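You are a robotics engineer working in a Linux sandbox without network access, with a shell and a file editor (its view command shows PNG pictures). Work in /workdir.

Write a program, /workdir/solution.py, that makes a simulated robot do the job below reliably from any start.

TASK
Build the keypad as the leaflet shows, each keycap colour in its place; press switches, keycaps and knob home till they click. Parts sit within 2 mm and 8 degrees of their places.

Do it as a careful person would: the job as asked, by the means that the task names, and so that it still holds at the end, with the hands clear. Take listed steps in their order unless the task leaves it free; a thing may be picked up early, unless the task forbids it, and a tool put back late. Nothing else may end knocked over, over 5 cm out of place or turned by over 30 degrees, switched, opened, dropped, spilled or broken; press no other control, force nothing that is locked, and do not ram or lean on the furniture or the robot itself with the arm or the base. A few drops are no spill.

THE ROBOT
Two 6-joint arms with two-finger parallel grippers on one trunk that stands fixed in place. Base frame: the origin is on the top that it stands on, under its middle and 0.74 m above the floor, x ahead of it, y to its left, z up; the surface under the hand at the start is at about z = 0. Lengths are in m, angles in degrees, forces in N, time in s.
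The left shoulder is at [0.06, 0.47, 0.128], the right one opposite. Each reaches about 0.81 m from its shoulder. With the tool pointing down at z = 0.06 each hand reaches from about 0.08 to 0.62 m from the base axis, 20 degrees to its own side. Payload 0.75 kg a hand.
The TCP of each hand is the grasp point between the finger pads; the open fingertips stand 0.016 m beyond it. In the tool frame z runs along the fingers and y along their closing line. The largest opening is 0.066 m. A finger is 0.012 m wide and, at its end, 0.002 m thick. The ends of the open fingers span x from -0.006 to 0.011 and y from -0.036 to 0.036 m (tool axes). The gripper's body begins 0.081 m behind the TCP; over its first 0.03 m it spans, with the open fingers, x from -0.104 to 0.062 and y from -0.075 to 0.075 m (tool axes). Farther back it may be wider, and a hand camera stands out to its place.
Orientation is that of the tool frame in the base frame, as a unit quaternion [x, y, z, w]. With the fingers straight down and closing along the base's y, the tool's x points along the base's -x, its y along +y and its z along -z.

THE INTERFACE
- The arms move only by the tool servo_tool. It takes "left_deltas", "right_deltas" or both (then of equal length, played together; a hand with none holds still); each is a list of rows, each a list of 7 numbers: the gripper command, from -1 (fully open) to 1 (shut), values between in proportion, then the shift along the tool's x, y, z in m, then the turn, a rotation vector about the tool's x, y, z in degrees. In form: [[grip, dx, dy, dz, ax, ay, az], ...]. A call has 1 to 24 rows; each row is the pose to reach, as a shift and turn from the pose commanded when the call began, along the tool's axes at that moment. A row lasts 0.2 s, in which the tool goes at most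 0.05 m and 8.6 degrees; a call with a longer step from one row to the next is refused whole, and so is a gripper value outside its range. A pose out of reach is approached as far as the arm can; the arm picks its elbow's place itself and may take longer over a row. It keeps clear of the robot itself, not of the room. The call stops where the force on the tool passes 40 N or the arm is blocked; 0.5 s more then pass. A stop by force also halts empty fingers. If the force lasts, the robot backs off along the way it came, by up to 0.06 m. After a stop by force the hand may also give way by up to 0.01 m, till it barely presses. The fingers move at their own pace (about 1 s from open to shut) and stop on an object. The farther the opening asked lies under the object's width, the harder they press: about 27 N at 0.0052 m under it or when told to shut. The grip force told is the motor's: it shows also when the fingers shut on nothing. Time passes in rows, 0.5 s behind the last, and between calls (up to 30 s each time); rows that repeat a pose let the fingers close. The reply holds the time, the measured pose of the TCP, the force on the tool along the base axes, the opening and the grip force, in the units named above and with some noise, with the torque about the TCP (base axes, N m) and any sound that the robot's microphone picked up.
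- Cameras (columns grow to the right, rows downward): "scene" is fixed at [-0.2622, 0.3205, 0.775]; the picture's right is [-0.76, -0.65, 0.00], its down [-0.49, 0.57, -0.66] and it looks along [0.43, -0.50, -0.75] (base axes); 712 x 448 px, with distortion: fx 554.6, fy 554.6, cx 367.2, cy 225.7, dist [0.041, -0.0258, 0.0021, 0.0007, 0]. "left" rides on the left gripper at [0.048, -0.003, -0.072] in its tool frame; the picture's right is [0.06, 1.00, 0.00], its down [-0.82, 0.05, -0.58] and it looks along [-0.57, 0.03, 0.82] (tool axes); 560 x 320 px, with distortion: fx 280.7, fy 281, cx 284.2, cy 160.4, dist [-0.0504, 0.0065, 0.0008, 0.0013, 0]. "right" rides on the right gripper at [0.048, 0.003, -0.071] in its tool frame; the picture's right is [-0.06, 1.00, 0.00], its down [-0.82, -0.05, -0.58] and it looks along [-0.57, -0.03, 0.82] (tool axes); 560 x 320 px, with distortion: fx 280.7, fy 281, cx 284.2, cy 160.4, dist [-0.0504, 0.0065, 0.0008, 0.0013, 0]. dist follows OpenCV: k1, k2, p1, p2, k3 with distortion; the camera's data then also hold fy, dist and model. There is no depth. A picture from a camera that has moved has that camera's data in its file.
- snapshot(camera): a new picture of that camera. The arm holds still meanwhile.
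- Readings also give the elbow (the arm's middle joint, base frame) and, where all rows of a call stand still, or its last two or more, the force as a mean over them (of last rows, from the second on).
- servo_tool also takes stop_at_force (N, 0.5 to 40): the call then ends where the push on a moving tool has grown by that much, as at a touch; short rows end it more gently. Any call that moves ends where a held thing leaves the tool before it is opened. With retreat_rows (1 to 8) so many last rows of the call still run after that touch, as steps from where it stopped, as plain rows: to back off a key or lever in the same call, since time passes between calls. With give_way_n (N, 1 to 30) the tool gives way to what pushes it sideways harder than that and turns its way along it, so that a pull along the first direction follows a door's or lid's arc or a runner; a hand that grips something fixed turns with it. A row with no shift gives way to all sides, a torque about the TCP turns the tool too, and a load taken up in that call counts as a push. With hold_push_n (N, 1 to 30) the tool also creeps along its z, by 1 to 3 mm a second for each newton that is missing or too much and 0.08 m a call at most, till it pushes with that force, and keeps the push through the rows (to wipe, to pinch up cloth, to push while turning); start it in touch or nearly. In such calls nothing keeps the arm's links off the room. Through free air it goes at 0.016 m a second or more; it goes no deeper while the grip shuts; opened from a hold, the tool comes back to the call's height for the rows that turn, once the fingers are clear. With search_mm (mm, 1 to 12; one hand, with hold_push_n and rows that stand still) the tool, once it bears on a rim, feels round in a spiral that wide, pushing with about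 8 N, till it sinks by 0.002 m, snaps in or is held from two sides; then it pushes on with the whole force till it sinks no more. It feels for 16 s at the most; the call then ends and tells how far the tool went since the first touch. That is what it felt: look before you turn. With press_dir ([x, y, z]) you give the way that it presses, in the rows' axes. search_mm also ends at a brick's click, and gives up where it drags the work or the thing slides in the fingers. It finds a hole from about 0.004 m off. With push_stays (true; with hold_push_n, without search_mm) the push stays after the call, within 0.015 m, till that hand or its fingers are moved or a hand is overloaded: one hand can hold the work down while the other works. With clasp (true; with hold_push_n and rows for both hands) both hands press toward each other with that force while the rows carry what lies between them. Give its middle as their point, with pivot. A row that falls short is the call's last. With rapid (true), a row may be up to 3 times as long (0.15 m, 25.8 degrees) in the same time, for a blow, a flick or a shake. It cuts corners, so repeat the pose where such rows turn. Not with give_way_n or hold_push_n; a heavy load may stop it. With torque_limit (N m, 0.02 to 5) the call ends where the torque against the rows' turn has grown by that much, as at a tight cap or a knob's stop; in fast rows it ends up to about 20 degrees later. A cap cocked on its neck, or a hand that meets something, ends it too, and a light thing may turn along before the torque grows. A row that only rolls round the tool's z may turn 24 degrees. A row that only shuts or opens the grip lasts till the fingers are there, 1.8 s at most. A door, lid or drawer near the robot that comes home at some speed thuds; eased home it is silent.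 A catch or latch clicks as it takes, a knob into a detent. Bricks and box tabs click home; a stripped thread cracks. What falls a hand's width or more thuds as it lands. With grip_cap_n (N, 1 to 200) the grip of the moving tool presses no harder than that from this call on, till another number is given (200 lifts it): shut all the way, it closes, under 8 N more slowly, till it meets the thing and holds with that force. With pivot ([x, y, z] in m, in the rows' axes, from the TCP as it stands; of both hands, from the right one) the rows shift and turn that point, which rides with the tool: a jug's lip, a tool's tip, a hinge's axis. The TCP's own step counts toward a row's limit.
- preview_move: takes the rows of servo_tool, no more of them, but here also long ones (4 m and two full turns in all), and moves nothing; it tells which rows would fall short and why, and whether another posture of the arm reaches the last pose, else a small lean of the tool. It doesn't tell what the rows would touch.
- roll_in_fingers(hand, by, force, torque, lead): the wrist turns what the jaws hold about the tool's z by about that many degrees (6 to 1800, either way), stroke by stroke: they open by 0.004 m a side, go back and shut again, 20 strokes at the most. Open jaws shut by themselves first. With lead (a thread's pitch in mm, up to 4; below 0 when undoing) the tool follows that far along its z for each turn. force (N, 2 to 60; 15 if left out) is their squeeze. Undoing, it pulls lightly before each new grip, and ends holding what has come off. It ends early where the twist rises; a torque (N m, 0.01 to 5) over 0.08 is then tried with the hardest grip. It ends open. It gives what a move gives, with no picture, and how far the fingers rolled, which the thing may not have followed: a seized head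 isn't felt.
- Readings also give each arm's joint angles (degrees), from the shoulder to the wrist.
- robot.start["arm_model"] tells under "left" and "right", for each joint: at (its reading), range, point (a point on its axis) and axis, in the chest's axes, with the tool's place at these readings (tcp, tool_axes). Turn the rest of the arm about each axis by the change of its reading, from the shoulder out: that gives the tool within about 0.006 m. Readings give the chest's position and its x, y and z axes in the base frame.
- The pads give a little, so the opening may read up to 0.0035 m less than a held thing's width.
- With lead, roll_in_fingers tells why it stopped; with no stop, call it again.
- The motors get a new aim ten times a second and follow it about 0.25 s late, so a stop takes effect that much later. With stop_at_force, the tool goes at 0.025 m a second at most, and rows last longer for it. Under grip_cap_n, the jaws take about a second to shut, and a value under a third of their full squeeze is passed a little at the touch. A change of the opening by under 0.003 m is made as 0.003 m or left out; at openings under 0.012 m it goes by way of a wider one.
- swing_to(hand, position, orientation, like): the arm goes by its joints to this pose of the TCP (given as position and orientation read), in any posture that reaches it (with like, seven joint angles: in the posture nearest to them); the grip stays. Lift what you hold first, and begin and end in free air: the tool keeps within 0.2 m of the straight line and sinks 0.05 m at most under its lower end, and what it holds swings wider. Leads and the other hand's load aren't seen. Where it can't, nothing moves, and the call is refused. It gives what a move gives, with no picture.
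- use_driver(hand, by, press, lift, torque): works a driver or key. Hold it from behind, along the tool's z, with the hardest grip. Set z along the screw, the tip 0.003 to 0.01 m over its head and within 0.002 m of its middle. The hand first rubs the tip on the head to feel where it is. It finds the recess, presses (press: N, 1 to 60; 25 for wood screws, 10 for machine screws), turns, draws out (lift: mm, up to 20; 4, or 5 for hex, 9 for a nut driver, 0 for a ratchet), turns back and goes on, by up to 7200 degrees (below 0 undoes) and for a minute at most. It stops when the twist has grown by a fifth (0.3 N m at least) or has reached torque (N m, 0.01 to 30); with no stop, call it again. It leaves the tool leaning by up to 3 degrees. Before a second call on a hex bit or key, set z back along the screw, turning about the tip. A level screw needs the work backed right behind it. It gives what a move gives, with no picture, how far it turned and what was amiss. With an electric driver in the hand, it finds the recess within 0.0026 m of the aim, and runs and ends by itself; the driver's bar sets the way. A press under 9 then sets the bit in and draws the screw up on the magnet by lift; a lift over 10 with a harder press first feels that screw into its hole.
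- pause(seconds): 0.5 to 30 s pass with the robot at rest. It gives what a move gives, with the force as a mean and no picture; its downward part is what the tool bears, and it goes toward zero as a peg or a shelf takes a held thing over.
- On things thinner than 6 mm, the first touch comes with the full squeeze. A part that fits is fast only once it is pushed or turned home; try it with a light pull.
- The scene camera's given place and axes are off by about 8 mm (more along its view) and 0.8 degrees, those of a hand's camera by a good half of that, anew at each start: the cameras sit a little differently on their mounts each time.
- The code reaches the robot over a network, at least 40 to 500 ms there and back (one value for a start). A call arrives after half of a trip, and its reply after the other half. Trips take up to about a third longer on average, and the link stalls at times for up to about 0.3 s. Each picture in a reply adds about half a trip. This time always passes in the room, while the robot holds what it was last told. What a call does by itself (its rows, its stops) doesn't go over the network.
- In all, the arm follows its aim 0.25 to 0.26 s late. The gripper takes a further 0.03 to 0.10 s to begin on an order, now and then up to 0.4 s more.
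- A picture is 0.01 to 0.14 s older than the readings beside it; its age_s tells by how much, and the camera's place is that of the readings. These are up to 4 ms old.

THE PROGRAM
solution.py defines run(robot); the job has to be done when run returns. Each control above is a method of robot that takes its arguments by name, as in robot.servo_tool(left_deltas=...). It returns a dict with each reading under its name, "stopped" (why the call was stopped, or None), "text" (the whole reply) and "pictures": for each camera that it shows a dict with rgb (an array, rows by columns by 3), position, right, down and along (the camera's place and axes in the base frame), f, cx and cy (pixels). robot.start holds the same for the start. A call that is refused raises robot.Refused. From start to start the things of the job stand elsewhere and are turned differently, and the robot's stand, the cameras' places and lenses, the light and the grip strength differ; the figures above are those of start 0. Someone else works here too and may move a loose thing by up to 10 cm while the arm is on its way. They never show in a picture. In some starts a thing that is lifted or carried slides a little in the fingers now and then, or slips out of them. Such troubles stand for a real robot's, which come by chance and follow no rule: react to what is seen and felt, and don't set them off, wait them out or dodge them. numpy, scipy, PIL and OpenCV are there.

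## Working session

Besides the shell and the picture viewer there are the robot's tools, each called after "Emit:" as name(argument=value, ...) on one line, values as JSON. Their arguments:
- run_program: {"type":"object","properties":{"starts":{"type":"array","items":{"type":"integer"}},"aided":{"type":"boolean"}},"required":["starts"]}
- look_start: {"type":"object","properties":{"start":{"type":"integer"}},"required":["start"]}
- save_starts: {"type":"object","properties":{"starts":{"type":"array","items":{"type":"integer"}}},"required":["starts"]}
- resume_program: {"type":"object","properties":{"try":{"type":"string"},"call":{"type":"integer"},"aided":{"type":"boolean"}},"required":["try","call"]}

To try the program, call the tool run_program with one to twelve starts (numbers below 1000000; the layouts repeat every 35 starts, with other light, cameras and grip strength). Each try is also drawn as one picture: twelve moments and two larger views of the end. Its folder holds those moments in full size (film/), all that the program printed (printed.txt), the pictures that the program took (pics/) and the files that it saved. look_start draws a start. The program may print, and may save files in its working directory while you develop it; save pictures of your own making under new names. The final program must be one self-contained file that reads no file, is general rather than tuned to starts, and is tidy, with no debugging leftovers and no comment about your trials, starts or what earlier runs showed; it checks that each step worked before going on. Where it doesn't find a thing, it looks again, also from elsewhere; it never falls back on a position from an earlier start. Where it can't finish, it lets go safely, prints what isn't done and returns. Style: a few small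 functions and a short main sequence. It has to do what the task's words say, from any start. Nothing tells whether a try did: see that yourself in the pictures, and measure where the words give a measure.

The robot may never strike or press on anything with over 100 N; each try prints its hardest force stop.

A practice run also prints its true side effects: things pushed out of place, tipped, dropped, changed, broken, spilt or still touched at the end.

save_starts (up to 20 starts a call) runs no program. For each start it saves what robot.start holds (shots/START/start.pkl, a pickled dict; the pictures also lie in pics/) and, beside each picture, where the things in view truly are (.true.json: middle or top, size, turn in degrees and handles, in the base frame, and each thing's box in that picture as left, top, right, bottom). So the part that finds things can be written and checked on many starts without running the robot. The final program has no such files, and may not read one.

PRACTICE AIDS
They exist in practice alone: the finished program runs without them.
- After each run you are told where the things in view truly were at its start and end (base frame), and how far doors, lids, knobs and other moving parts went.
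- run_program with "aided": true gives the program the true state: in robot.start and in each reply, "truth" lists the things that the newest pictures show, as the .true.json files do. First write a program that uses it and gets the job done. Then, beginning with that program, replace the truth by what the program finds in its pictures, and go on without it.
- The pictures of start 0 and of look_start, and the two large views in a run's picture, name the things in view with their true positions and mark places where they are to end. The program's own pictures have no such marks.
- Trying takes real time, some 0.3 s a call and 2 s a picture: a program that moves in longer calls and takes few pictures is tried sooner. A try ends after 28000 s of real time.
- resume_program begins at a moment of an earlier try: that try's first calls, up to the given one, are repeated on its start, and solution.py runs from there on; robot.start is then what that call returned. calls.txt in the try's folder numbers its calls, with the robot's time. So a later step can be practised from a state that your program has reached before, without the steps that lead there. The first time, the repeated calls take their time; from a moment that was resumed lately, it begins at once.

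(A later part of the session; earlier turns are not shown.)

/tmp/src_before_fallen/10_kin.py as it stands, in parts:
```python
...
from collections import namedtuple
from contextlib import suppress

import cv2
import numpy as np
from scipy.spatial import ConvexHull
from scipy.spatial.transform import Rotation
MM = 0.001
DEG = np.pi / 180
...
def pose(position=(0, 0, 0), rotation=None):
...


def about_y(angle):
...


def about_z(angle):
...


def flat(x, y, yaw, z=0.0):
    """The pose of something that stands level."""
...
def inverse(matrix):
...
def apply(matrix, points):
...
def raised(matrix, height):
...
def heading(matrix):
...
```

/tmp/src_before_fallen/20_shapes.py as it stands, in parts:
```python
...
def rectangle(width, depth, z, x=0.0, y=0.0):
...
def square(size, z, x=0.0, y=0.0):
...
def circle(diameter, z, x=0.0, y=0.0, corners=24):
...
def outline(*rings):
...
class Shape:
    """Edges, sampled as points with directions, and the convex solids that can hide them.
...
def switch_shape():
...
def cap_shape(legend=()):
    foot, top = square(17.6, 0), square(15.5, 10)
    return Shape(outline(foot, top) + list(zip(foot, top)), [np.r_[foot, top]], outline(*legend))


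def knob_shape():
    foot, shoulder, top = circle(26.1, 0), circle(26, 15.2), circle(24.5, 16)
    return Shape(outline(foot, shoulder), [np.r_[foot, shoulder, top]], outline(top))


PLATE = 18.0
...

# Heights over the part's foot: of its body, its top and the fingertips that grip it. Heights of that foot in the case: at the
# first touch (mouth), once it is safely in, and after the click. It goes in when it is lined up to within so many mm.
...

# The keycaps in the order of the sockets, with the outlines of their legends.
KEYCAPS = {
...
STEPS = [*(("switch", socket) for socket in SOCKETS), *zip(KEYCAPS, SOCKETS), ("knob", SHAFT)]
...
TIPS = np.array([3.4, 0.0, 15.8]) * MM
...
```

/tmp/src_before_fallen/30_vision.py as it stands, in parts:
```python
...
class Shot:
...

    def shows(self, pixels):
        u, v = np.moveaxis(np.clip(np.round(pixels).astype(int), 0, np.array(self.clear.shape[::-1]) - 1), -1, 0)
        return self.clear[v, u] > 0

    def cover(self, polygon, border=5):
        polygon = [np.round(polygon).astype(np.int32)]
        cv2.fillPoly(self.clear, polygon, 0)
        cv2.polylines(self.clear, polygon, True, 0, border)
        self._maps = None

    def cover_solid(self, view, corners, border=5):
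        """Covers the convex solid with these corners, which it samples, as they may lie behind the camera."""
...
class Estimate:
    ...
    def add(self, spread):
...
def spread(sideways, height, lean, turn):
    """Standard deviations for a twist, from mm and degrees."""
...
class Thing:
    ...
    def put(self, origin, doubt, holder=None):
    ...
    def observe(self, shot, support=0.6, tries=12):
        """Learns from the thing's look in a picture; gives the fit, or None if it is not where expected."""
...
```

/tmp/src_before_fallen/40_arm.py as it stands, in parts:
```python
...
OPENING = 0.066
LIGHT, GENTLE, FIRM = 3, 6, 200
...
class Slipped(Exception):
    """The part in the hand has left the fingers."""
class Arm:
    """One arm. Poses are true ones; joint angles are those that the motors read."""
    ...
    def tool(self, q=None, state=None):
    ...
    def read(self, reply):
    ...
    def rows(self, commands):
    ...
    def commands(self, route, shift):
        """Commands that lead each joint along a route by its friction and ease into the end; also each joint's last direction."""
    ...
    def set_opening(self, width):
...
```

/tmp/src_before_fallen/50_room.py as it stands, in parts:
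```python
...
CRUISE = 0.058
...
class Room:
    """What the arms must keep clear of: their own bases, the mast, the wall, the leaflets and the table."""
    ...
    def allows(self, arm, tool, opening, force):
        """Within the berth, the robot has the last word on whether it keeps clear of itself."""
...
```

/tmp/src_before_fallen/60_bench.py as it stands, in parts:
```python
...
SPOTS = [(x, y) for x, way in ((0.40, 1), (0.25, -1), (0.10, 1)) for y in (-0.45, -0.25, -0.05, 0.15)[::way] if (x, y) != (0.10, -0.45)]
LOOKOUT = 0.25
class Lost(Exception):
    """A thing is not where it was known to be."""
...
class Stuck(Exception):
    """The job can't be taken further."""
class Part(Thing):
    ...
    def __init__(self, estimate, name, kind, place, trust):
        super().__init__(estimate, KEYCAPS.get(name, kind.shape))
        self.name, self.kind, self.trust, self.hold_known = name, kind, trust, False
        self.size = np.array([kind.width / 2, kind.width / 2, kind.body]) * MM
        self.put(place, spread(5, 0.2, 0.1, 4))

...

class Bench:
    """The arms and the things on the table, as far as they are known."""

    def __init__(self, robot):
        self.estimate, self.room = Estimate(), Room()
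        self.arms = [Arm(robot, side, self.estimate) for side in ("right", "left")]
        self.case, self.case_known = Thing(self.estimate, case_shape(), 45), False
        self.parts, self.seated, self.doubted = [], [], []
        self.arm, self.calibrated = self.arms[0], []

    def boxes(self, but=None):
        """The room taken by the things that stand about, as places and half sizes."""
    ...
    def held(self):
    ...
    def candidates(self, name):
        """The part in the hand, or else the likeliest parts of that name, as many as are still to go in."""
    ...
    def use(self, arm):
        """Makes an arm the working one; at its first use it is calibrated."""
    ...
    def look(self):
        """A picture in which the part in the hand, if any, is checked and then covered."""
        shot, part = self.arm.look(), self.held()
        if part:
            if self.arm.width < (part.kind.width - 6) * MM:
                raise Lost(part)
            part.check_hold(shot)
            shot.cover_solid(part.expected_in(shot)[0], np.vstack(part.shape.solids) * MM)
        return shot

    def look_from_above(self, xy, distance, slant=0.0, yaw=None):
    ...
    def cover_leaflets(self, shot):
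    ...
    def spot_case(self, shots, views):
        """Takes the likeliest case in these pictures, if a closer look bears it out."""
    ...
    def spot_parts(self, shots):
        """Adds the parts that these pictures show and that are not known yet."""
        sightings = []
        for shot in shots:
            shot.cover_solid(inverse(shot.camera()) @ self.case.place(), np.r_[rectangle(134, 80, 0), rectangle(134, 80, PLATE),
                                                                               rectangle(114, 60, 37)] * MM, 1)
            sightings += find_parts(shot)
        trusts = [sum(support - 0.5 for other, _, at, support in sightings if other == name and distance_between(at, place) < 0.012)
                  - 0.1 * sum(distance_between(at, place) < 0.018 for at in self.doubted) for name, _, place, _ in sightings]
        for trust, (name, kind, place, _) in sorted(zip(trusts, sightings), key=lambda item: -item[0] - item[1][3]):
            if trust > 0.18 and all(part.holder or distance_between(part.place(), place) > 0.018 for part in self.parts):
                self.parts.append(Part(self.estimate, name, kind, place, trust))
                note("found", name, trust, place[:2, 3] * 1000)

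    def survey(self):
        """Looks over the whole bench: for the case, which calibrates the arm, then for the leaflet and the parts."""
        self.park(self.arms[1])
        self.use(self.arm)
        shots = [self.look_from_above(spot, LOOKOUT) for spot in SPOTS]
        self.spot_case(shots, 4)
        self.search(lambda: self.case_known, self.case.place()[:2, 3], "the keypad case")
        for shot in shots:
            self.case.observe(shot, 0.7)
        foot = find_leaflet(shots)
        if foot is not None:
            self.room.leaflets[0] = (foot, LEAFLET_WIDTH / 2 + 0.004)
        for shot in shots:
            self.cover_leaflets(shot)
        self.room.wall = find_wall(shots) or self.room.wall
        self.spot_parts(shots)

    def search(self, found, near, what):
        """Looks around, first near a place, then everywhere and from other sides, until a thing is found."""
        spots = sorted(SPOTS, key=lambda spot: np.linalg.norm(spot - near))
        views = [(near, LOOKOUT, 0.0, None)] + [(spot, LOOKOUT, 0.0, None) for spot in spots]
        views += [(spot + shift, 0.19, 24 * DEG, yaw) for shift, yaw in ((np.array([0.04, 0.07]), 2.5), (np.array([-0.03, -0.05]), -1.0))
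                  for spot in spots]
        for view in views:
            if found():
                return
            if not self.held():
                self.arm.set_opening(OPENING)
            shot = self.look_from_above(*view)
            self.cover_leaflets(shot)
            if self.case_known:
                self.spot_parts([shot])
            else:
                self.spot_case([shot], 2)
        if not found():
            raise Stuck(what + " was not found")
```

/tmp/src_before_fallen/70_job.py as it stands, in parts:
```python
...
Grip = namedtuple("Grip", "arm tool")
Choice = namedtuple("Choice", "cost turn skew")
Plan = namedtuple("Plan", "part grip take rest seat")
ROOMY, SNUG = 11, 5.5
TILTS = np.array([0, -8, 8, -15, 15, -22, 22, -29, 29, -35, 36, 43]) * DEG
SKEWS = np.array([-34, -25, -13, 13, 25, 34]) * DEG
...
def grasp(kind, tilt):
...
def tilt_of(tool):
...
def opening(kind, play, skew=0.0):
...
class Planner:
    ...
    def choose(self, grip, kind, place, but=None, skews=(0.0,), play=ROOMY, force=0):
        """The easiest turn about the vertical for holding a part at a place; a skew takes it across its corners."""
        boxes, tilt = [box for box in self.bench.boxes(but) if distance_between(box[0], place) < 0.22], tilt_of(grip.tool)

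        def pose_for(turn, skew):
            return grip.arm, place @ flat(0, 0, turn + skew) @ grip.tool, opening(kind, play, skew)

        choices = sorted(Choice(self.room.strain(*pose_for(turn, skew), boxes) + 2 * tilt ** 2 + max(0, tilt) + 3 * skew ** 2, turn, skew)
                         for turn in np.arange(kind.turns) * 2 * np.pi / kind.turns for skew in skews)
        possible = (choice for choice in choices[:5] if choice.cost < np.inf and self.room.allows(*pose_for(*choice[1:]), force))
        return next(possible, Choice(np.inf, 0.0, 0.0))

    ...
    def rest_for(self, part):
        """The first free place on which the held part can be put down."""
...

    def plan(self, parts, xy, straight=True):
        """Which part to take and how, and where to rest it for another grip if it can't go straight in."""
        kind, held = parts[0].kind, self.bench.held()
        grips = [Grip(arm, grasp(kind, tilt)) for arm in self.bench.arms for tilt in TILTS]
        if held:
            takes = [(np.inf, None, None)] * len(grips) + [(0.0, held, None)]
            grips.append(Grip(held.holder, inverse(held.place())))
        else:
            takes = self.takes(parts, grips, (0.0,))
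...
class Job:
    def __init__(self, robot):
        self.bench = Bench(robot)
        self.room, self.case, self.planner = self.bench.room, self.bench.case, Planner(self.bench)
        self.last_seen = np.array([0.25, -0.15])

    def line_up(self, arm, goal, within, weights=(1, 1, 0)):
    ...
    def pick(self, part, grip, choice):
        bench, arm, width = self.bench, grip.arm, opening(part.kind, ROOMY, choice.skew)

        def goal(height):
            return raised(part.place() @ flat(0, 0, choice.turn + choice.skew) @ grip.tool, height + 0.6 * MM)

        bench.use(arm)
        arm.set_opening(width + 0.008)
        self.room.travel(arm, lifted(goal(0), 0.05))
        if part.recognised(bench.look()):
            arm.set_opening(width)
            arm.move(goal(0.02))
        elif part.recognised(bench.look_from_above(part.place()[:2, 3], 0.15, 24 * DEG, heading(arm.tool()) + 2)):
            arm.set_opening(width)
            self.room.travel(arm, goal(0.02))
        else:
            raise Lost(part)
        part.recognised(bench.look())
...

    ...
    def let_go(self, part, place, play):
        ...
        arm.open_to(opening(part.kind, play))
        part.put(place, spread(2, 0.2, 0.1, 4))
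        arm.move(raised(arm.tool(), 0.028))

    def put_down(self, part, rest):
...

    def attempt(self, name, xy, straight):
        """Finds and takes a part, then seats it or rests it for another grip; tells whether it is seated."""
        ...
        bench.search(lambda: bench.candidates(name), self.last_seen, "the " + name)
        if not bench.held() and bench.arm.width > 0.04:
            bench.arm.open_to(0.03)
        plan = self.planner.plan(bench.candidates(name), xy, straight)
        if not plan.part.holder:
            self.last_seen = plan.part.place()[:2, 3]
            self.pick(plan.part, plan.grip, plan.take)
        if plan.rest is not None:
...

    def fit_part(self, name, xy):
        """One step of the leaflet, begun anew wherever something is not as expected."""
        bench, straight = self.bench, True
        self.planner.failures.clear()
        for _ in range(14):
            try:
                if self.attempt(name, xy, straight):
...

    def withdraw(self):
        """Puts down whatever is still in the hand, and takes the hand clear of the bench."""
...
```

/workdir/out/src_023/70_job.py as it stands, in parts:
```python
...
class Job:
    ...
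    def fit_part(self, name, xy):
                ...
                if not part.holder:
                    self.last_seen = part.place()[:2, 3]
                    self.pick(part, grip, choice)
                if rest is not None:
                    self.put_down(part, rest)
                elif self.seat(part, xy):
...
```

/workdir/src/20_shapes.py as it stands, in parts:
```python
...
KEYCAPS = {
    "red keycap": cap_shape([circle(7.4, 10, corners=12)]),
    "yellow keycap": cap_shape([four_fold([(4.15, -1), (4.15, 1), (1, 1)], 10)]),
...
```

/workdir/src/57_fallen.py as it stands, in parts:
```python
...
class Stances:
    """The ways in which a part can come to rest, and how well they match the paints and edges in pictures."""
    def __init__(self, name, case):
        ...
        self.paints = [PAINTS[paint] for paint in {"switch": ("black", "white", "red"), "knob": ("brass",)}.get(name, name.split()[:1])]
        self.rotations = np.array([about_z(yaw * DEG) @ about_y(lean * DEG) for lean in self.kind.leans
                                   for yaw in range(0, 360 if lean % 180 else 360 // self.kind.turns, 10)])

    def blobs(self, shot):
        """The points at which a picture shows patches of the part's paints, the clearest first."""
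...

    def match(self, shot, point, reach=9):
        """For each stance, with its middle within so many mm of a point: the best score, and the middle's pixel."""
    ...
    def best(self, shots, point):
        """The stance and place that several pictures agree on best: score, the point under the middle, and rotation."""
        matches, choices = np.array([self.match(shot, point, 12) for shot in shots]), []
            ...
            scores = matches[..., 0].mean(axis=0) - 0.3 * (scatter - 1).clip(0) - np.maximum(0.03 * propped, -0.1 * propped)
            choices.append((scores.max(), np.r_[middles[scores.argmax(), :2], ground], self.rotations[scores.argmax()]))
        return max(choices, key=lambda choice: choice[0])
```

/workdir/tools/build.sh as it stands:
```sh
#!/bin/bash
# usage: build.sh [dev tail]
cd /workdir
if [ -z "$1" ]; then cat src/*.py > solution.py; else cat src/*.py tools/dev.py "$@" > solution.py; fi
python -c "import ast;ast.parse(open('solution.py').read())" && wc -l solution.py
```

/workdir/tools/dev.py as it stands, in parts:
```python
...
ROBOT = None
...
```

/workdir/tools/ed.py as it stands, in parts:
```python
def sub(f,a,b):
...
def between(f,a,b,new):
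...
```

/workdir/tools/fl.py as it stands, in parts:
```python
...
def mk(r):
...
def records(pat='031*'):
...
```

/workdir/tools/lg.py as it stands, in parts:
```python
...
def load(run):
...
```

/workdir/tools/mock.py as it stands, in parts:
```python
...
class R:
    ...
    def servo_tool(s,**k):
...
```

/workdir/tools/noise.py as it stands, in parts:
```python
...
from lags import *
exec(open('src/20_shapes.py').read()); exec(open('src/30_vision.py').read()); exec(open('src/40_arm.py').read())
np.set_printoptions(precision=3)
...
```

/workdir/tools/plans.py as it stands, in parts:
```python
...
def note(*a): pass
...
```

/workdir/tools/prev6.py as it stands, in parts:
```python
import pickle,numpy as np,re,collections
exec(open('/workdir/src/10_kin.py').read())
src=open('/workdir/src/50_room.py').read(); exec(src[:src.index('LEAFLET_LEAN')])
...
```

```bash
cd /workdir && python - <<'EOF'
exec(open('tools/ed.py').read())
sub('10_kin.py','from contextlib import suppress\n','from contextlib import suppress\nfrom copy import copy\nfrom itertools import product\n')
sub('10_kin.py','from scipy.spatial import ConvexHull','from scipy.ndimage import gaussian_filter\nfrom scipy.spatial import ConvexHull')
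f='20_shapes.py'
sub(f,'return Shape(outline(foot, top) + list(zip(foot, top)), [np.r_[foot, top]], outline(*legend))','return Shape(outline(foot, top, square(4.8, 0)) + list(zip(foot, top)), [np.r_[foot, top]], outline(*legend))')
sub(f,'return Shape(outline(foot, shoulder), [np','return Shape(outline(foot, shoulder, circle(7.6, 0, corners=16)), [np')
between(f,'# Heights over the part','# The keycaps in the order','''# body, top, grip: heights over the part's foot, the last one of the fingertips that hold it.
# mouth, entered, home: heights of that foot in the case at the first touch, once it is safely in, and after the click.
# within: how well it must be lined up. turns: in how many ways it fits. leans: the angles at which it can lie.
Kind = namedtuple("Kind", "shape width body top grip mouth entered home within turns leans")
SWITCH = Kind(switch_shape(), width=15.6, body=11, top=15, grip=7.5, mouth=PLATE, entered=15.8, home=13.2,
              within=0.55, turns=4, leans=(0, 40, 78, 90, 99, 127, 139))
CAP = Kind(cap_shape(), width=17.6, body=10, top=10, grip=3, mouth=28.2, entered=26.6, home=25,
           within=0.8, turns=4, leans=(0, 30, 65, 97, 150, 180))
KNOB = Kind(knob_shape(), width=26.1, body=16, top=16, grip=6, mouth=32, entered=27.5, home=21,
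            within=0.7, turns=24, leans=(0, 30, 60, 90, 120, 150, 180))

''')
f='30_vision.py'
sub(f,'''    def shows(self, pixels):''','''    def points_at(self, pixels, heights):
        """Where the rays of pixels come down to these heights."""
        plain = (np.reshape(pixels, (-1, 1, 2)) - self.centre) / self.focal
        plain = cv2.undistortPoints(plain, np.eye(3), np.array(self.distortion))[:, 0]
        camera = self.camera()
        rays = np.c_[plain, np.ones(len(plain))] @ camera[:3, :3].T
        return camera[:3, 3] + rays * ((heights - camera[2, 3]) / np.minimum(rays[:, 2], -0.1))[:, None]

    def shows(self, pixels):''')
sub(f,'''        polygon = [np.round(polygon).astype(np.int32)]
''','''        self.clear, polygon = self.clear.copy(), [np.round(polygon).astype(np.int32)]
''')
f='57_fallen.py'
between(f,'        self.rotations = np.array([about_z','    def blobs','''        self.angles = DEG * np.array([(yaw, lean) for lean in self.kind.leans for yaw in range(0, 360 if lean % 180 else 90, 10)])
        self.rotations = np.array([about_z(yaw) @ about_y(lean) for yaw, lean in self.angles])

''')
sub(f,'score, the point under the middle, and rotation.','score, the level pose under the middle, and lean.')
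sub(f,'''            choices.append((scores.max(), np.r_[middles[scores.argmax(), :2], ground], self.rotations[scores.argmax()]))
''','''            yaw, lean = self.angles[scores.argmax()]
            choices.append((scores.max(), flat(*middles[scores.argmax(), :2], yaw, ground), lean))
''')
f='60_bench.py'
sub(f,'''        self.size = np.array([kind.width / 2, kind.width / 2, kind.body]) * MM
''','''        self.size, self.slimmest = np.array([kind.width / 2, kind.width / 2, kind.body]) * MM, (kind.width - 6) * MM
''')
sub(f,'if self.arm.width < (part.kind.width - 6) * MM:','if self.arm.width < part.slimmest:')
sub(f,'''class Bench:
''','''class Fallen(Part):
    """A part that does not stand on the table as it should. Its frame is level, and lies under its middle."""

    SLACK = np.diag(spread(0.7, 0.7, 5, 3) ** 2)

    def __init__(self, estimate, name, kind, place, lean):
        super().__init__(estimate, name, kind, place, trust=np.inf)
        self.upright, self.slimmest = self.shape, 5 * MM
        self.put(place, spread(2, 1, 0.1, 4))
        self.lay(about_y(lean))

    def lay(self, stance):
        placing = pose(rotation=stance) @ pose((0, 0, -self.kind.body / 2))
        self.stance, self.middle = stance, -apply(placing, np.vstack(self.upright.solids))[:, 2].min()
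        placing = raised(placing, self.middle)
        self.shape = Shape(apply(placing, self.upright.edges), [apply(placing, solid) for solid in self.upright.solids])
        self.size = np.abs(np.vstack(self.shape.solids)).max(axis=0) * MM
        self.kind = self.kind._replace(grip=max(3, self.middle - 3.5), turns=4)

    def tip(self, turn, angle):
        """The fingers have taken it at that turn; from now on it counts as level once they have tipped it by an angle."""
        middle = self.place() @ pose((0, 0, self.middle * MM), about_y(-angle))
        self.lay(about_y(angle) @ about_z(-turn) @ self.stance)
        self.put(middle @ pose((0, 0, -self.middle * MM)), self.TAKEN, self.holder)

    def recognised(self, shot):
        fit = self.observe(shot, 0.55)
        note("confirm fallen", fit and fit.support, fit and fit.twist[:3] / MM)
        return True

    def check_hold(self, shot):
        """It is carried without a look."""


class Bench:
''')
sub(f,'''            shot.cover_solid(inverse(shot.camera()) @ self.case.place(), np.r_[rectangle(134, 80, 0), rectangle(134, 80, PLATE),
                                                                               rectangle(114, 60, 37)] * MM, 1)
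''','''            shot.cover_solid(inverse(shot.camera()) @ self.case.place(), keypad, 1)
''')
sub(f,'''        sightings = []
        for shot in shots:
''','''        sightings, keypad = [], np.r_[rectangle(134, 80, 0), rectangle(134, 80, PLATE), rectangle(114, 60, 37)] * MM
        for shot in map(copy, shots):
''')
sub(f,'''    def survey(self):''','''    def spot_fallen(self, shot, name, dismissed):
        """Adds a part of that name, however it lies, if closer looks bear out what a picture suggests."""
        stances = Stances(name, self.case.place())
        known = [place[:2, 3] for place, _ in self.boxes()[2:]]
        points = [point for point in stances.blobs(shot) if all(np.linalg.norm(point[:2] - xy) > 0.011 for xy in known + dismissed)]
        hints = sorted(((stances.match(shot, point)[:, 0].max(), point) for point in points[:8]), key=lambda hint: -hint[0])
        note("hints", [(round(hint, 2), point * 1000) for hint, point in hints[:4]])
        for point in [point for hint, point in hints[:2] if hint > 0.9]:
            yaws = heading(self.arm.tool()) + np.array([0, 2.1, 4.2])
            score, place, lean = stances.best([self.look_from_above(point[:2], 0.15, 24 * DEG, yaw) for yaw in yaws], point)
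            note("stance", name, score, place, lean / DEG)
            if score > 1.2 and all(np.linalg.norm(place[:2, 3] - xy) > 0.009 for xy in known):
                self.parts.append(Fallen(self.estimate, name, stances.kind, place, lean))
                return
            dismissed.append(point[:2])

    def survey(self):''')
sub(f,'''        self.search(lambda: self.case_known, self.case.place()[:2, 3], "the keypad case")
''','''        self.search_case()
''')
between(f,'    def search(self, found',None,'''    def look_around(self, near):
        """Pictures as long as they are asked for: first near a place, then everywhere and from other sides."""
        spots = sorted(SPOTS, key=lambda spot: np.linalg.norm(spot - near))
        views = [(near, 0.2, 0.0, None), (near, 0.19, 24 * DEG, 2.5), (near, 0.19, 24 * DEG, -1.0)]
        views += [(spot, LOOKOUT, 0.0, None) for spot in spots]
        for shift, yaw in (((0.04, 0.07), 2.5), ((-0.03, -0.05), -1.0)):
            views += [(np.add(spot, shift), 0.19, 24 * DEG, yaw) for spot in spots]
        for view in views:
            if not self.held():
                self.arm.set_opening(OPENING)
            shot = self.look_from_above(*view)
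            self.cover_leaflets(shot)
            yield shot

    def search_case(self):
        shots = self.look_around(self.case.place()[:2, 3])
        while not self.case_known:
            shot = next(shots, None)
            if shot is None:
                raise Stuck("the keypad case was not found")
            self.spot_case([shot], 2)

    def search_parts(self, name, count, near):
        """Looks until so many parts of that name are known, standing or fallen, or until it has looked everywhere."""
        shots, dismissed = self.look_around(near), []
        while len(self.candidates(name)) < count and (shot := next(shots, None)):
            self.spot_parts([shot])
            if len(self.candidates(name)) < count:
                self.spot_fallen(shot, name, dismissed)
        if not self.candidates(name):
            raise Stuck("the " + name + " was not found")
''')
f='70_job.py'
sub(f,'Choice = namedtuple("Choice", "cost turn skew")','Choice = namedtuple("Choice", "cost turn skew play")')
sub(f,'''+ 3 * skew ** 2, turn, skew)
''','''+ 3 * skew ** 2, turn, skew, play)
''')
sub(f,'self.room.allows(*pose_for(*choice[1:]), force))','self.room.allows(*pose_for(choice.turn, choice.skew), force))')
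sub(f,'Choice(np.inf, 0.0, 0.0))','Choice(np.inf, 0.0, 0.0, play))')
sub(f,'opening(part.kind, ROOMY, choice.skew)','opening(part.kind, choice.play, choice.skew)')
sub(f,'''    def plan(self, parts''','''    def plan_rescue(self, part):
        """How to take a fallen part so that it can be tipped nearest to upright: grip, choice and the angle to tip it by."""
        for skews, shifts, play in (((0.0,), (0,), ROOMY), ((0.0, *SKEWS), (0, -3, 3), ROOMY), ((0.0, *SKEWS), (0, -3, 3), 3)):
            ways = []
            for arm, tilt, turn, shift in product(self.bench.arms, TILTS, np.arange(4) * np.pi / 2, shifts):
                grip = Grip(arm, pose((shift * MM, 0, 0)) @ grasp(part.kind, tilt))
                choice = self.choose(grip, part.kind._replace(turns=1), part.place() @ flat(0, 0, turn), part, skews, play)
                leans = np.array([np.arccos(about_y(tilt - end)[2] @ about_z(-turn) @ part.stance[:, 2] * 0.9999) for end in TILTS])
                costs = choice.cost + 8 * (leans - 15 * DEG).clip(0) + TILTS ** 2 + 0.2 * abs(shift) + (arm is not self.bench.arm)
                ways.append((costs.min(), grip, choice._replace(turn=turn), tilt - TILTS[costs.argmin()]))
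            cost, grip, choice, angle = min(ways, key=lambda way: way[0])
            if cost < np.inf:
                note("RESCUE", part.name, grip.arm.side, tilt_of(grip.tool) / DEG, cost, choice, angle / DEG)
                return grip, choice, angle
        raise Lost(part)

    def plan(self, parts''')
between(f,'    def attempt(self','        if not bench.held() and bench.arm.width','''    def rescue(self, part):
        """Carries a fallen part to a free place and tips it toward upright; there it has to be found anew."""
        grip, choice, angle = self.planner.plan_rescue(part)
        self.pick(part, grip, choice)
        part.tip(choice.turn, angle)
        self.put_down(part, self.planner.rest_for(part))
        self.bench.parts.remove(part)

    def attempt(self, name, xy, straight):
        """Finds and takes a part, then seats it or rests it for another grip; tells whether it is seated."""
        bench = self.bench
        bench.arm.squeeze = GENTLE
        bench.search_case()
        if not bench.held():
            bench.search_parts(name, self.known, self.last_seen)
            self.known = len(bench.candidates(name))
''')
sub(f,'''        plan = self.planner.plan(bench.candidates(name), xy, straight)
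        if not plan.part.holder:
            self.last_seen = plan.part.place()[:2, 3]
''','''        if isinstance(bench.candidates(name)[0], Fallen):
            self.rescue(bench.candidates(name)[0])
            return False
        plan = self.planner.plan(bench.candidates(name), xy, straight)
        if not plan.part.holder:
''')
sub(f,'''        bench.use(arm)
        arm.set_opening(width + 0.008)
''','''        self.last_seen = part.place()[:2, 3]
        bench.use(arm)
        arm.set_opening(width + 0.008)
''')
sub(f,'''        part.put(place, spread(2, 0.2, 0.1, 4))
''','''        part.put(place, spread(2, 0.2, 0.1, 4))
        self.last_seen = place[:2, 3]
''')
sub(f,'''        self.last_seen = np.array([0.25, -0.15])
''','''        self.last_seen, self.known = np.array([0.25, -0.15]), 1
''')
sub(f,'''        self.planner.failures.clear()
''','''        self.planner.failures.clear()
        self.known = max(1, len(bench.candidates(name)))
''')
EOF
python --version; tools/build.sh; cat tools/plans.py | head -40; cat /tmp/t6.py
```

```text
Python 3.13.15
1741 solution.py
# feasibility of every part and seat in every layout, from the truth
import sys,pickle,json,time; sys.path.insert(0,'/workdir/tools')
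from lg import *
exec(''.join(open(f).read() for f in sorted(glob.glob('/workdir/src/*.py'))))
def note(*a): pass
class RB: pass
ASK=[0]
def can(s,tool,force): ASK[0]+=1; return job.room.margin(s,tool,.028,berth=.004+force*MM*.3)>0
Arm.can_reach=can
def things(s):
    out={}
    for f in glob.glob(f'/workdir/shots/{s}/pics/*.true.json'):
        for t in json.load(open(f))['things']: out[(t['name'],tuple(t['centre']))]=t
    return list(out.values())
KIND=lambda n: SWITCH if n=='switch' else KNOB if n=='knob' else CAP
for st in map(int,sys.argv[1:]):
    r=RB(); r.start=pickle.load(open(f'/workdir/shots/{st}/start.pkl','rb')); job=Job(r); b=job.bench; T=things(st); b.room.leaflets[0]=(flat(.6,0,0),.2); t0=time.time(); ASK[0]=0
    if st in (1,22,24,29,30,12,14): b.room.wall=-.65
    for t in T:
        P=flat(*t['centre'][:2],t['yaw']*DEG)
        if t['name']=='keypad case': b.case.put(P,np.zeros(6))
        if t['name']=='keypad leaflet': b.room.leaflets[0]=(P@flat(0,0,np.pi/2)@pose((-.0965,0,0)),.214)
        for name,_ in STEPS[5:]:
            if name in t['name']: b.parts.append(Part(b.estimate,name,KIND(name),P,3))
    out=[]
    for name,xy in STEPS:
        for k in range(3):
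            c=[p for p in b.parts if p.name==name]
            if not c: out.append('?'); b.seated.append((Part(b.estimate,name,KIND(name),np.eye(4),3),xy)); break
            try: p,g,ch,rest,_=job.planner.plan(c,xy)
            except Stuck: out.append('STUCK(%s)'%name); b.seated.append((c[0],xy)); break
            b.arm=g.arm; out.append('%s%d%s%s'%(g.arm.side[0].upper().replace('R',''),round(tilt_of(g.tool)/DEG),'k%d'%round(ch.skew/DEG) if ch.skew else '','>' if rest is not None else ''))
            if rest is None: b.parts.remove(p); b.seated.append((p,xy)); break
            p.put(rest,np.zeros(6))
    print(st,' '.join(out),'%.0fs'%(time.time()-t0),ASK[0],flush=True)
exec(open('/workdir/tools/fl.py').read())
from scipy.ndimage import gaussian_filter
exec(open('/tmp/find3.py').read())
NAME=lambda n: 'switch' if 'switch' in n else 'knob' if 'knob' in n else n
out=[]; tilt=lambda P: round(np.arccos(P[2,2].clip(-1,1))/DEG)
for run in sys.argv[1:]:
  RR=[r for r in records(run) if r['what']]; T=[r['what'] for r in RR][::2]
  for pair in zip(RR[::2],RR[1::2]):
    S=[mk(r) for r in pair]; r=pair[0]
    for name in ('switch','knob','white keycap','yellow keycap')+((NAME(r['what']['name']),) if NAME(r['what']['name'])[:3] in 'red gre blu pur' else ()):
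        n=0
        for p,b in seeds(S[1],name,r['case']):
            d=lambda t: np.linalg.norm(p[:2]-t['centre'][:2]); near=min(T,key=d)
            if not all(s.shows(s.project(apply(inverse(s.camera()),p+[[0,0,0],[.012,0,0],[-.012,0,0],[0,.012,0],[0,-.012,0]]))).all() for s in S): continue
            if any(d(t)<.016 and t['centre'][2] in(.021,.03) for t in T): continue
            n+=1
            if n>3: break
            sc,P,parts,scat,share=identify(S,name,p); d=lambda t: np.linalg.norm(P[:2,3]-t['centre'][:2]); near=min(T,key=d)
            out.append((name,NAME(near['name']) if d(near)<.025 else '',near['tilt'],tilt(P),sc,parts,scat,share,crop(S[1],p,35)))
pickle.dump(out,open('/tmp/pairs_%s.pkl'%sys.argv[1],'wb'))
```

```bash
cd /workdir && cat > tools/drop2.py <<'EOF'
DROP = dict(armed=False, job=None, rng=None)
_send, _travel, _best = Arm.send, Room.travel, Stances.best
def send(self, commands):
    part = DROP['job'].bench.held()
    if DROP['armed'] == 2 and part and not isinstance(part, Fallen) and len(commands) > 6:
        DROP['armed'] = False
        k = int(DROP['rng'].integers(2, min(len(commands) - 3, 20))); rows = self.rows(commands[:k + 3])
        for r in rows[k - 1:]: r[0] = 0.0
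        self.read(self.robot.servo_tool(**{self.side + '_deltas': rows}, grip_cap_n=200))
        self.command, self.upset, self.grip = self.q, True, 0.0
        note('DROP', part.name, k, len(commands)); raise Slipped()
    return _send(self, commands)
def travel(self, arm, goal, height=CRUISE):
    if DROP['armed']: DROP['armed'] = 2
    try: return _travel(self, arm, goal, height)
    finally: DROP['armed'] = bool(DROP['armed'])
def best(self, shots, point):
    r = _best(self, shots, point); T = [t for t in ROBOT.last.get('truth', []) if np.linalg.norm(np.array(t['centre'][:2]) - r[1][:2, 3]) < .03]
    note('truth', [(t['name'], t['centre'], t.get('tilt')) for t in T]); return r
Arm.send, Room.travel, Stances.best = send, travel, best
def run(robot):
    job, missing = Job(robot), []; DROP['job'] = job; DROP['rng'] = np.random.default_rng(int(abs(robot.start['left_position'][0]) * 1e4))
    job.bench.survey()
    for i, (name, xy) in enumerate(STEPS):
        if xy in missing: continue
        DROP['armed'] = i in (1, 3, 4, 6, 8, 10, 11, 12)
        try: job.fit_part(name, xy)
        except Stuck as reason:
            note("STUCK", reason); missing.append(xy)
            if job.bench.held(): job.withdraw()
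    job.withdraw()
EOF
tools/build.sh tools/drop2.py tools/common.py 2>/dev/null; cat tools/common.py | head; cat tools/dev.py | tail -5; cat tools/sum.py
cat > /tmp/t8.py <<'EOF'
exec(open('/workdir/tools/fl.py').read())
NAME=lambda n: 'switch' if 'switch' in n else 'knob' if 'knob' in n else n
RR=[r for r in records(sorted(glob.glob('/workdir/runs/031*'))[0].split('/')[-1]) if r['what']]
for pair in list(zip(RR[::2],RR[1::2]))[:8]:
    S=[mk(r) for r in pair]; t=pair[0]['what']; st=Stances(NAME(t['name']),pair[0]['case']); t0=time.time()
    p=min(st.blobs(S[1]),key=lambda p:np.linalg.norm(p[:2]-t['centre'][:2])); sc,P,lean=st.best(S,p)
    print(t['name'],t['centre'],t['tilt'],'|',round(sc,2),P[:3,3]*1000,round(lean/DEG),round(time.time()-t0,1))
r=type('R',(),{})(); r.start=pickle.load(open('/workdir/shots/0/start.pkl','rb')); job=Job(r); b=job.bench; b.case.put(flat(.2,-.1,0),np.zeros(6)); Arm.can_reach=lambda *a: True
def note(*a): print(*a)
for name,kind,lean in (('switch',SWITCH,90),('switch',SWITCH,139),('red keycap',CAP,180),('knob',KNOB,90),('red keycap',CAP,0)):
    f=Fallen(b.estimate,name,kind,flat(.3,-.25,1.),lean*DEG); b.parts=[f]; t0=time.time(); g,c,a=job.planner.plan_rescue(f); print(f.size*1000,f.middle,f.kind.grip)
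    f.put(inverse(g.tool),f.TAKEN,g.arm); f.tip(c.turn,a); print(' ->',np.arccos(f.stance[2,2])/DEG,f.middle,tilt_of(inverse(f.place()))/DEG,apply(inverse(f.place()),TIPS)*1000,job.planner.rest_for(f)[:2,3],round(time.time()-t0,1))
EOF
python /tmp/t8.py
```

```text
1816 solution.py
_run = run
def run(robot):
    global ROBOT
    ROBOT = robot = Logged(robot)
    try: _run(robot)
    finally: robot.dump(); print('.' * 2600)
    def f(a):
        if isinstance(a, np.ndarray) and a.shape == (4, 4): return show(a)
        if isinstance(a, (float, np.floating)): return '%.2f' % a
        return str(a)
    print('%4d %6.1f' % (ROBOT.n, ROBOT.now), *map(f, items))
# compact summary of runs
import sys,glob,re
for run in sys.argv[1:]:
  for d in sorted(glob.glob(f'/workdir/runs/{run}*') if '_' not in run else glob.glob(f'/workdir/runs/{run}')):
    out=[];cur=''
    for l in open(d+'/printed.txt'):
        w=l.split()
        if len(w)<3 or not w[0].isdigit():
            if l.strip('.\n '): out.append(cur); cur=''; out.append(l.strip()[:150])
            continue
        k=w[2]
        if k=='PLAN':
            m=re.search(r'PLAN (.*) (right|left) (\S+) (\S+) (\S+)',l); cur+=' <%s %s%s%d%s'%(w[0],m[1][:3],'' if m[2]=='right' else 'L',float(m[3]),'' if m[5]=='None' else '>')
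        elif k=='line': cur+="'"
        elif k=='down': cur+='d'
        elif k=='pressed': cur+='p'
        elif k=='tapped': cur+='T'
        elif k=='pulled': cur+='U'
        elif k=='SLID': cur+='s'
        elif k=='SEATED': cur+='=%s'%w[-1]
        elif k=='study': cur+='o' if w[3]!='None' else 'x'
        elif k=='hold' and w[3]=='None': cur+='?'
        elif k=='found': cur+='+'
        elif k.isupper(): cur+=' %s(%s@%s)'%(k,' '.join(w[3:5]),w[0])
    print(d.split('/')[-1],' '.join(out),cur)
key switch [0.165, -0.037, 0.008] 0 | 2.67 [161.4  -34.67   0.  ] 0 1.4
red keycap [0.245, -0.261, 0.03] 0 | 2.7 [ 244.23 -258.7    21.  ] 0 0.8
key switch [0.245, -0.261, 0.021] 0 | -0.04 [ 231.82 -257.62   24.  ] 78 1.5
yellow keycap [0.241, -0.02, 0.005] 0 | 2.37 [236.66 -17.46   0.  ] 0 0.8
key switch [0.268, -0.296, 0.008] 0 | 2.44 [ 267.56 -292.18    0.  ] 0 1.5
green keycap [0.314, -0.194, 0.005] 0 | 2.61 [ 311.89 -189.65    0.  ] 0 0.8
key switch [0.22, -0.262, 0.021] 0 | 1.65 [ 217.84 -259.74   18.  ] 0 1.6
blue keycap [0.287, -0.193, 0.005] 0 | 2.87 [ 285.28 -189.48    0.  ] 0 0.7
RESCUE switch right -35.00000000000001 1.3702819589657074 Choice(cost=np.float64(0.8070443497800831), turn=np.float64(0.0), skew=0.0, play=11) -78.0
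[ 9.5   7.42 14.85] 7.425 3.925
 -> 11.999999999999986 6.809204678408026 43.0 [1.81 0.   6.43] [ 0.31 -0.1 ] 0.0
RESCUE switch right -35.00000000000001 7.793546783037433 Choice(cost=np.float64(0.8070540860837235), turn=np.float64(0.0), skew=0.0, play=11) -78.0
[ 8.8   7.42 16.98] 8.317844312849722 4.817844312849722
 -> 60.99999999999999 8.6794633979382 43.0 [1.81 0.   8.3 ] [ 0.31 -0.1 ] 0.0
RESCUE red keycap right -35.00000000000001 13.55791512219107 Choice(cost=np.float64(0.8473559639901298), turn=np.float64(0.0), skew=0.0, play=11) -78.0
[ 8.8  8.8 10. ] 5.000000000000002 3
 -> 101.99999999999999 8.620202359775789 43.0 [0.34 0.   8.55] [ 0.31 -0.1 ] 0.0
RESCUE knob right -35.00000000000001 1.370349379684351 Choice(cost=np.float64(0.8071117704987267), turn=np.float64(0.0), skew=0.0, play=11) -78.0
[ 8.   13.16 26.33] 13.162607935570994 9.662607935570994
 -> 11.999999999999986 10.561840877326265 43.0 [ 1.81  0.   10.18] [ 0.31 -0.1 ] 0.1
RESCUE red keycap right 7.016709298534876e-15 0.012770716952094007 Choice(cost=np.float64(0.012770716952094007), turn=np.float64(0.0), skew=0.0, play=11) 0.0
[ 8.8  8.8 10. ] 5.0 3
 -> 0.0 5.0 7.016709298534876e-15 [0. 0. 3.] [ 0.31 -0.1 ] 0.0
```

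Emit:
run_program(starts=[20,21,27,28], aided=true)

```text
start 20: the program ran to its end; ended at 2160 s after 1519 calls; force stops 0; side effects: none; picture: runs/032_start20/film.png
truly, at the start (base frame, m): keypad case middle [0.216, -0.04, 0.016], turned 109.0 degrees; key switch middle [0.335, 0.025, 0.008], turned -58.0 degrees; red keycap middle [0.079, -0.264, 0.005], turned 147.0 degrees; key switch middle [0.396, -0.013, 0.008], turned -13.0 degrees; yellow keycap middle [0.212, -0.417, 0.005], turned 137.0 degrees; key switch middle [0.114, 0.017, 0.008], turned -128.0 degrees; green keycap middle [0.341, -0.141, 0.005], turned 128.0 degrees; key switch middle [0.243, 0.161, 0.008], turned 125.0 degrees; blue keycap middle [0.299, -0.302, 0.005], turned 117.0 degrees; key switch middle [0.279, -0.232, 0.008], turned 73.0 degrees; white keycap middle [0.222, -0.245, 0.005], turned 101.0 degrees; key switch middle [0.318, -0.211, 0.008], turned 70.0 degrees; purple keycap middle [0.094, -0.204, 0.005], turned 22.0 degrees; volume knob middle [0.398, -0.178, 0.008], turned -149.0 degrees; keypad leaflet middle [0.556, -0.224, 0.133], turned -93.0 degrees; blue timer module middle [0.283, 0.21, 0.006], turned -82.0 degrees
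truly, at the end (base frame, m): keypad case middle [0.215, -0.041, 0.016], turned 108.0 degrees; key switch middle [0.203, -0.067, 0.021], turned 18.0 degrees; red keycap middle [0.211, -0.091, 0.03], turned -162.0 degrees; yellow keycap middle [0.203, -0.067, 0.03], turned -162.0 degrees; green keycap middle [0.195, -0.044, 0.03], turned 109.0 degrees; key switch middle [0.195, -0.044, 0.021], turned 108.0 degrees; blue keycap middle [0.249, -0.079, 0.03], turned -162.0 degrees; key switch middle [0.249, -0.079, 0.021], turned 108.0 degrees; white keycap middle [0.241, -0.055, 0.03], turned -163.0 degrees; key switch middle [0.211, -0.091, 0.021], turned 108.0 degrees; purple keycap middle [0.233, -0.031, 0.03], turned 18.0 degrees; volume knob middle [0.212, 0.002, 0.029], turned -148.0 degrees; gold cover plate middle [0.373, 0.46, 0.014], turned -88.0 degrees; clock base middle [0.253, 0.46, 0.024], turned -90.0 degrees; cover rest middle [0.373, 0.46, 0.006], turned -90.0 degrees; digit tube middle [0.309, 0.639, 0.039], turned -118.0 degrees
.....................................................................................................................................................................................................................................................................................................................................................................................................................................................................................................................................................................................................................................................................................................................................................................................................................................................................................................................................................................................................................................................................................................................................................................................................................................................................................................................................................................................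..............................................................................................................................................................................................................................................................................................................................................................................................................................................................................................................................................................................................................................................................................................................................................................................................................................................................................................................................................................................................................................................................................................................................................................................................................

start 21: the program ran to its end; ended at 1633 s after 1231 calls; force stops 0; side effects: none; picture: runs/032_start21/film.png
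truly, at the start (base frame, m): keypad case middle [0.311, 0.009, 0.016], turned -92.0 degrees; key switch middle [0.327, -0.318, 0.008], turned -45.0 degrees; red keycap middle [0.219, -0.414, 0.005], turned 144.0 degrees; key switch middle [0.222, -0.2, 0.008], turned -174.0 degrees; yellow keycap middle [0.353, -0.124, 0.005], turned -45.0 degrees; key switch middle [0.102, 0.09, 0.008], turned 77.0 degrees; green keycap middle [0.231, -0.338, 0.005], turned -151.0 degrees; blue keycap middle [0.173, -0.238, 0.005], turned -112.0 degrees; key switch middle [0.118, -0.221, 0.008], turned -146.0 degrees; white keycap middle [0.191, -0.491, 0.005], turned 92.0 degrees; key switch middle [0.126, 0.055, 0.008], turned -6.0 degrees; purple keycap middle [0.214, -0.246, 0.005], turned -105.0 degrees; volume knob middle [0.193, -0.084, 0.008], turned -177.0 degrees; clock leaflet middle [0.517, 0.46, 0.133], turned -90.0 degrees; gold cover plate middle [0.323, 0.46, 0.014], turned -88.0 degrees; cover rest middle [0.323, 0.46, 0.006], turned -90.0 degrees
truly, at the end (base frame, m): keypad case middle [0.31, 0.007, 0.016], turned -92.0 degrees; red keycap middle [0.332, 0.052, 0.03], turned 179.0 degrees; key switch middle [0.33, 0.002, 0.021], turned 178.0 degrees; yellow keycap middle [0.331, 0.027, 0.03], turned 178.0 degrees; key switch middle [0.291, 0.028, 0.021], turned 178.0 degrees; green keycap middle [0.33, 0.002, 0.03], turned 88.0 degrees; blue keycap middle [0.292, 0.053, 0.03], turned 88.0 degrees; white keycap middle [0.291, 0.028, 0.03], turned -92.0 degrees; key switch middle [0.292, 0.053, 0.021], turned 178.0 degrees; purple keycap middle [0.29, 0.003, 0.03], turned 178.0 degrees; volume knob middle [0.299, -0.035, 0.029], turned 178.0 degrees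; gold cover plate middle [0.323, 0.46, 0.014], turned -88.0 degrees; cover rest middle [0.323, 0.46, 0.006], turned -90.0 degrees; clock leaflet middle [0.517, 0.46, 0.133], turned -90.0 degrees; clock base middle [0.203, 0.46, 0.024], turned -90.0 degrees; black sleeve middle [0.288, 0.285, 0.01], turned 90.0 degrees
...............................................................................................................................................................................................................................................................................................................................................................................................................................................................................................................................................................................................................................................................................................................................................................................................................................................................................................................................................................................................................................................................................................................................................................................................................................................................................................................................................................................................................................................................................................................................................................................................................................................................................................................................................................................................................................................................................................................................................................................................................................................................................................................................................................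....................................................................................................................................................................................................................................................................................................................................................................................................................................

start 27: the program ran to its end; ended at 1371 s after 1014 calls; force stops 0; side effects: none; picture: runs/032_start27/film.png
truly, at the start (base frame, m): keypad case middle [0.323, -0.204, 0.016], turned -13.0 degrees; key switch middle [0.116, -0.297, 0.008], turned 81.0 degrees; red keycap middle [0.237, -0.084, 0.005], turned -49.0 degrees; key switch middle [0.341, 0.022, 0.008], turned 102.0 degrees; yellow keycap middle [0.155, -0.222, 0.005], turned -70.0 degrees; key switch middle [0.36, -0.124, 0.008], turned -54.0 degrees; green keycap middle [0.302, -0.355, 0.005], turned -15.0 degrees; key switch middle [0.113, -0.187, 0.008], turned 17.0 degrees; blue keycap middle [0.34, -0.348, 0.005], turned -105.0 degrees; key switch middle [0.295, 0.003, 0.008], turned 142.0 degrees; white keycap middle [0.306, -0.064, 0.005], turned -156.0 degrees; key switch middle [0.268, 0.062, 0.008], turned -126.0 degrees; purple keycap middle [0.164, -0.04, 0.005], turned 84.0 degrees; volume knob middle [0.174, -0.294, 0.008], turned 78.0 degrees; clock leaflet middle [0.567, 0.51, 0.133], turned -90.0 degrees; gold cover plate middle [0.373, 0.51, 0.014], turned -88.0 degrees
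truly, at the end (base frame, m): keypad case middle [0.323, -0.205, 0.016], turned -12.0 degrees; key switch middle [0.323, -0.225, 0.021], turned -102.0 degrees; red keycap middle [0.282, -0.176, 0.03], turned 168.0 degrees; key switch middle [0.298, -0.22, 0.021], turned -12.0 degrees; yellow keycap middle [0.306, -0.181, 0.03], turned 168.0 degrees; key switch middle [0.282, -0.176, 0.021], turned -11.0 degrees; green keycap middle [0.331, -0.186, 0.03], turned -12.0 degrees; blue keycap middle [0.274, -0.215, 0.03], turned -12.0 degrees; key switch middle [0.274, -0.215, 0.021], turned 168.0 degrees; white keycap middle [0.298, -0.22, 0.03], turned -11.0 degrees; key switch middle [0.331, -0.186, 0.021], turned 78.0 degrees; purple keycap middle [0.323, -0.225, 0.03], turned 79.0 degrees; volume knob middle [0.362, -0.223, 0.029], turned -128.0 degrees; gold cover plate middle [0.373, 0.51, 0.014], turned -88.0 degrees; brass thumb nut middle [0.395, 0.33, 0.007], turned -90.0 degrees; black sleeve middle [0.338, 0.28, 0.01], turned 90.0 degrees
....................................................................................................................................................................................................................................................................................................................................................................................................................................................................................................................................................................................................................................................................................................................................................................................................................................................................................................................................................................................................................................................................................................................................................................................................................................................................................................................................................................................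...............................................................................................................................................................................................................................................................................................................................................................................................................................................................................................................................................................................................................................................................................................................................................................................................................................................................................................................................................................................................................................................................................................................................................................................................................

start 28: the program ran to its end; ended at 2548 s after 2083 calls; force stops 0; side effects: kp knob is still touched; picture: runs/032_start28/film.png
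truly, at the start (base frame, m): keypad case middle [0.179, 0.04, 0.016], turned 156.0 degrees; key switch middle [0.156, 0.171, 0.008], turned -17.0 degrees; red keycap middle [0.228, -0.336, 0.005], turned -48.0 degrees; key switch middle [0.341, -0.01, 0.008], turned -62.0 degrees; yellow keycap middle [0.4, 0.032, 0.005], turned -76.0 degrees; key switch middle [0.139, -0.237, 0.008], turned -111.0 degrees; green keycap middle [0.179, -0.21, 0.005], turned -38.0 degrees; key switch middle [0.31, -0.33, 0.008], turned 172.0 degrees; blue keycap middle [0.274, -0.097, 0.005], turned -136.0 degrees; key switch middle [0.199, -0.138, 0.008], turned -28.0 degrees; white keycap middle [0.244, -0.162, 0.005], turned 34.0 degrees; key switch middle [0.222, -0.059, 0.008], turned 43.0 degrees; purple keycap middle [0.415, -0.275, 0.005], turned 64.0 degrees; volume knob middle [0.295, 0.021, 0.008], turned 161.0 degrees; keypad leaflet middle [0.58, -0.137, 0.133], turned -91.0 degrees; brass thumb nut middle [0.395, 0.27, 0.007], turned -90.0 degrees
truly, at the end (base frame, m): keypad case middle [0.179, 0.036, 0.016], turned 159.0 degrees; key switch middle [0.229, 0.038, 0.021], turned 69.0 degrees; red keycap middle [0.215, 0.001, 0.03], turned 69.0 degrees; key switch middle [0.182, 0.056, 0.021], turned 159.0 degrees; yellow keycap middle [0.191, 0.01, 0.03], turned -21.0 degrees; green keycap middle [0.168, 0.019, 0.03], turned -21.0 degrees; key switch middle [0.168, 0.019, 0.021], turned 69.0 degrees; blue keycap middle [0.229, 0.038, 0.03], turned -111.0 degrees; key switch middle [0.191, 0.01, 0.021], turned -21.0 degrees; white keycap middle [0.206, 0.047, 0.03], turned -21.0 degrees; key switch middle [0.215, 0.001, 0.021], turned 68.0 degrees; purple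 keycap middle [0.182, 0.056, 0.03], turned 69.0 degrees; volume knob middle [0.126, 0.023, 0.038], turned -53.0 degrees; controller chip middle [0.223, 0.335, 0.004], turned -85.0 degrees; black sleeve middle [0.338, 0.28, 0.01], turned 90.0 degrees; red power module middle [0.223, 0.26, 0.008], turned -96.0 degrees
.................................................................................................................................................................................................................................................................................................................................................................................................................................................................................................................................................................................................................................................................................................................................................................................................................................................................................................................................................................................................................................................................................................................................................................................................................................................................................................................................................................................................................................................................................................................................................................................................................................................................................................................................................................................................................................................................................................................................................................................................................................................................................................................................................................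..................................................................................................................................................................................................................................................................................................................................................................................................................................
```

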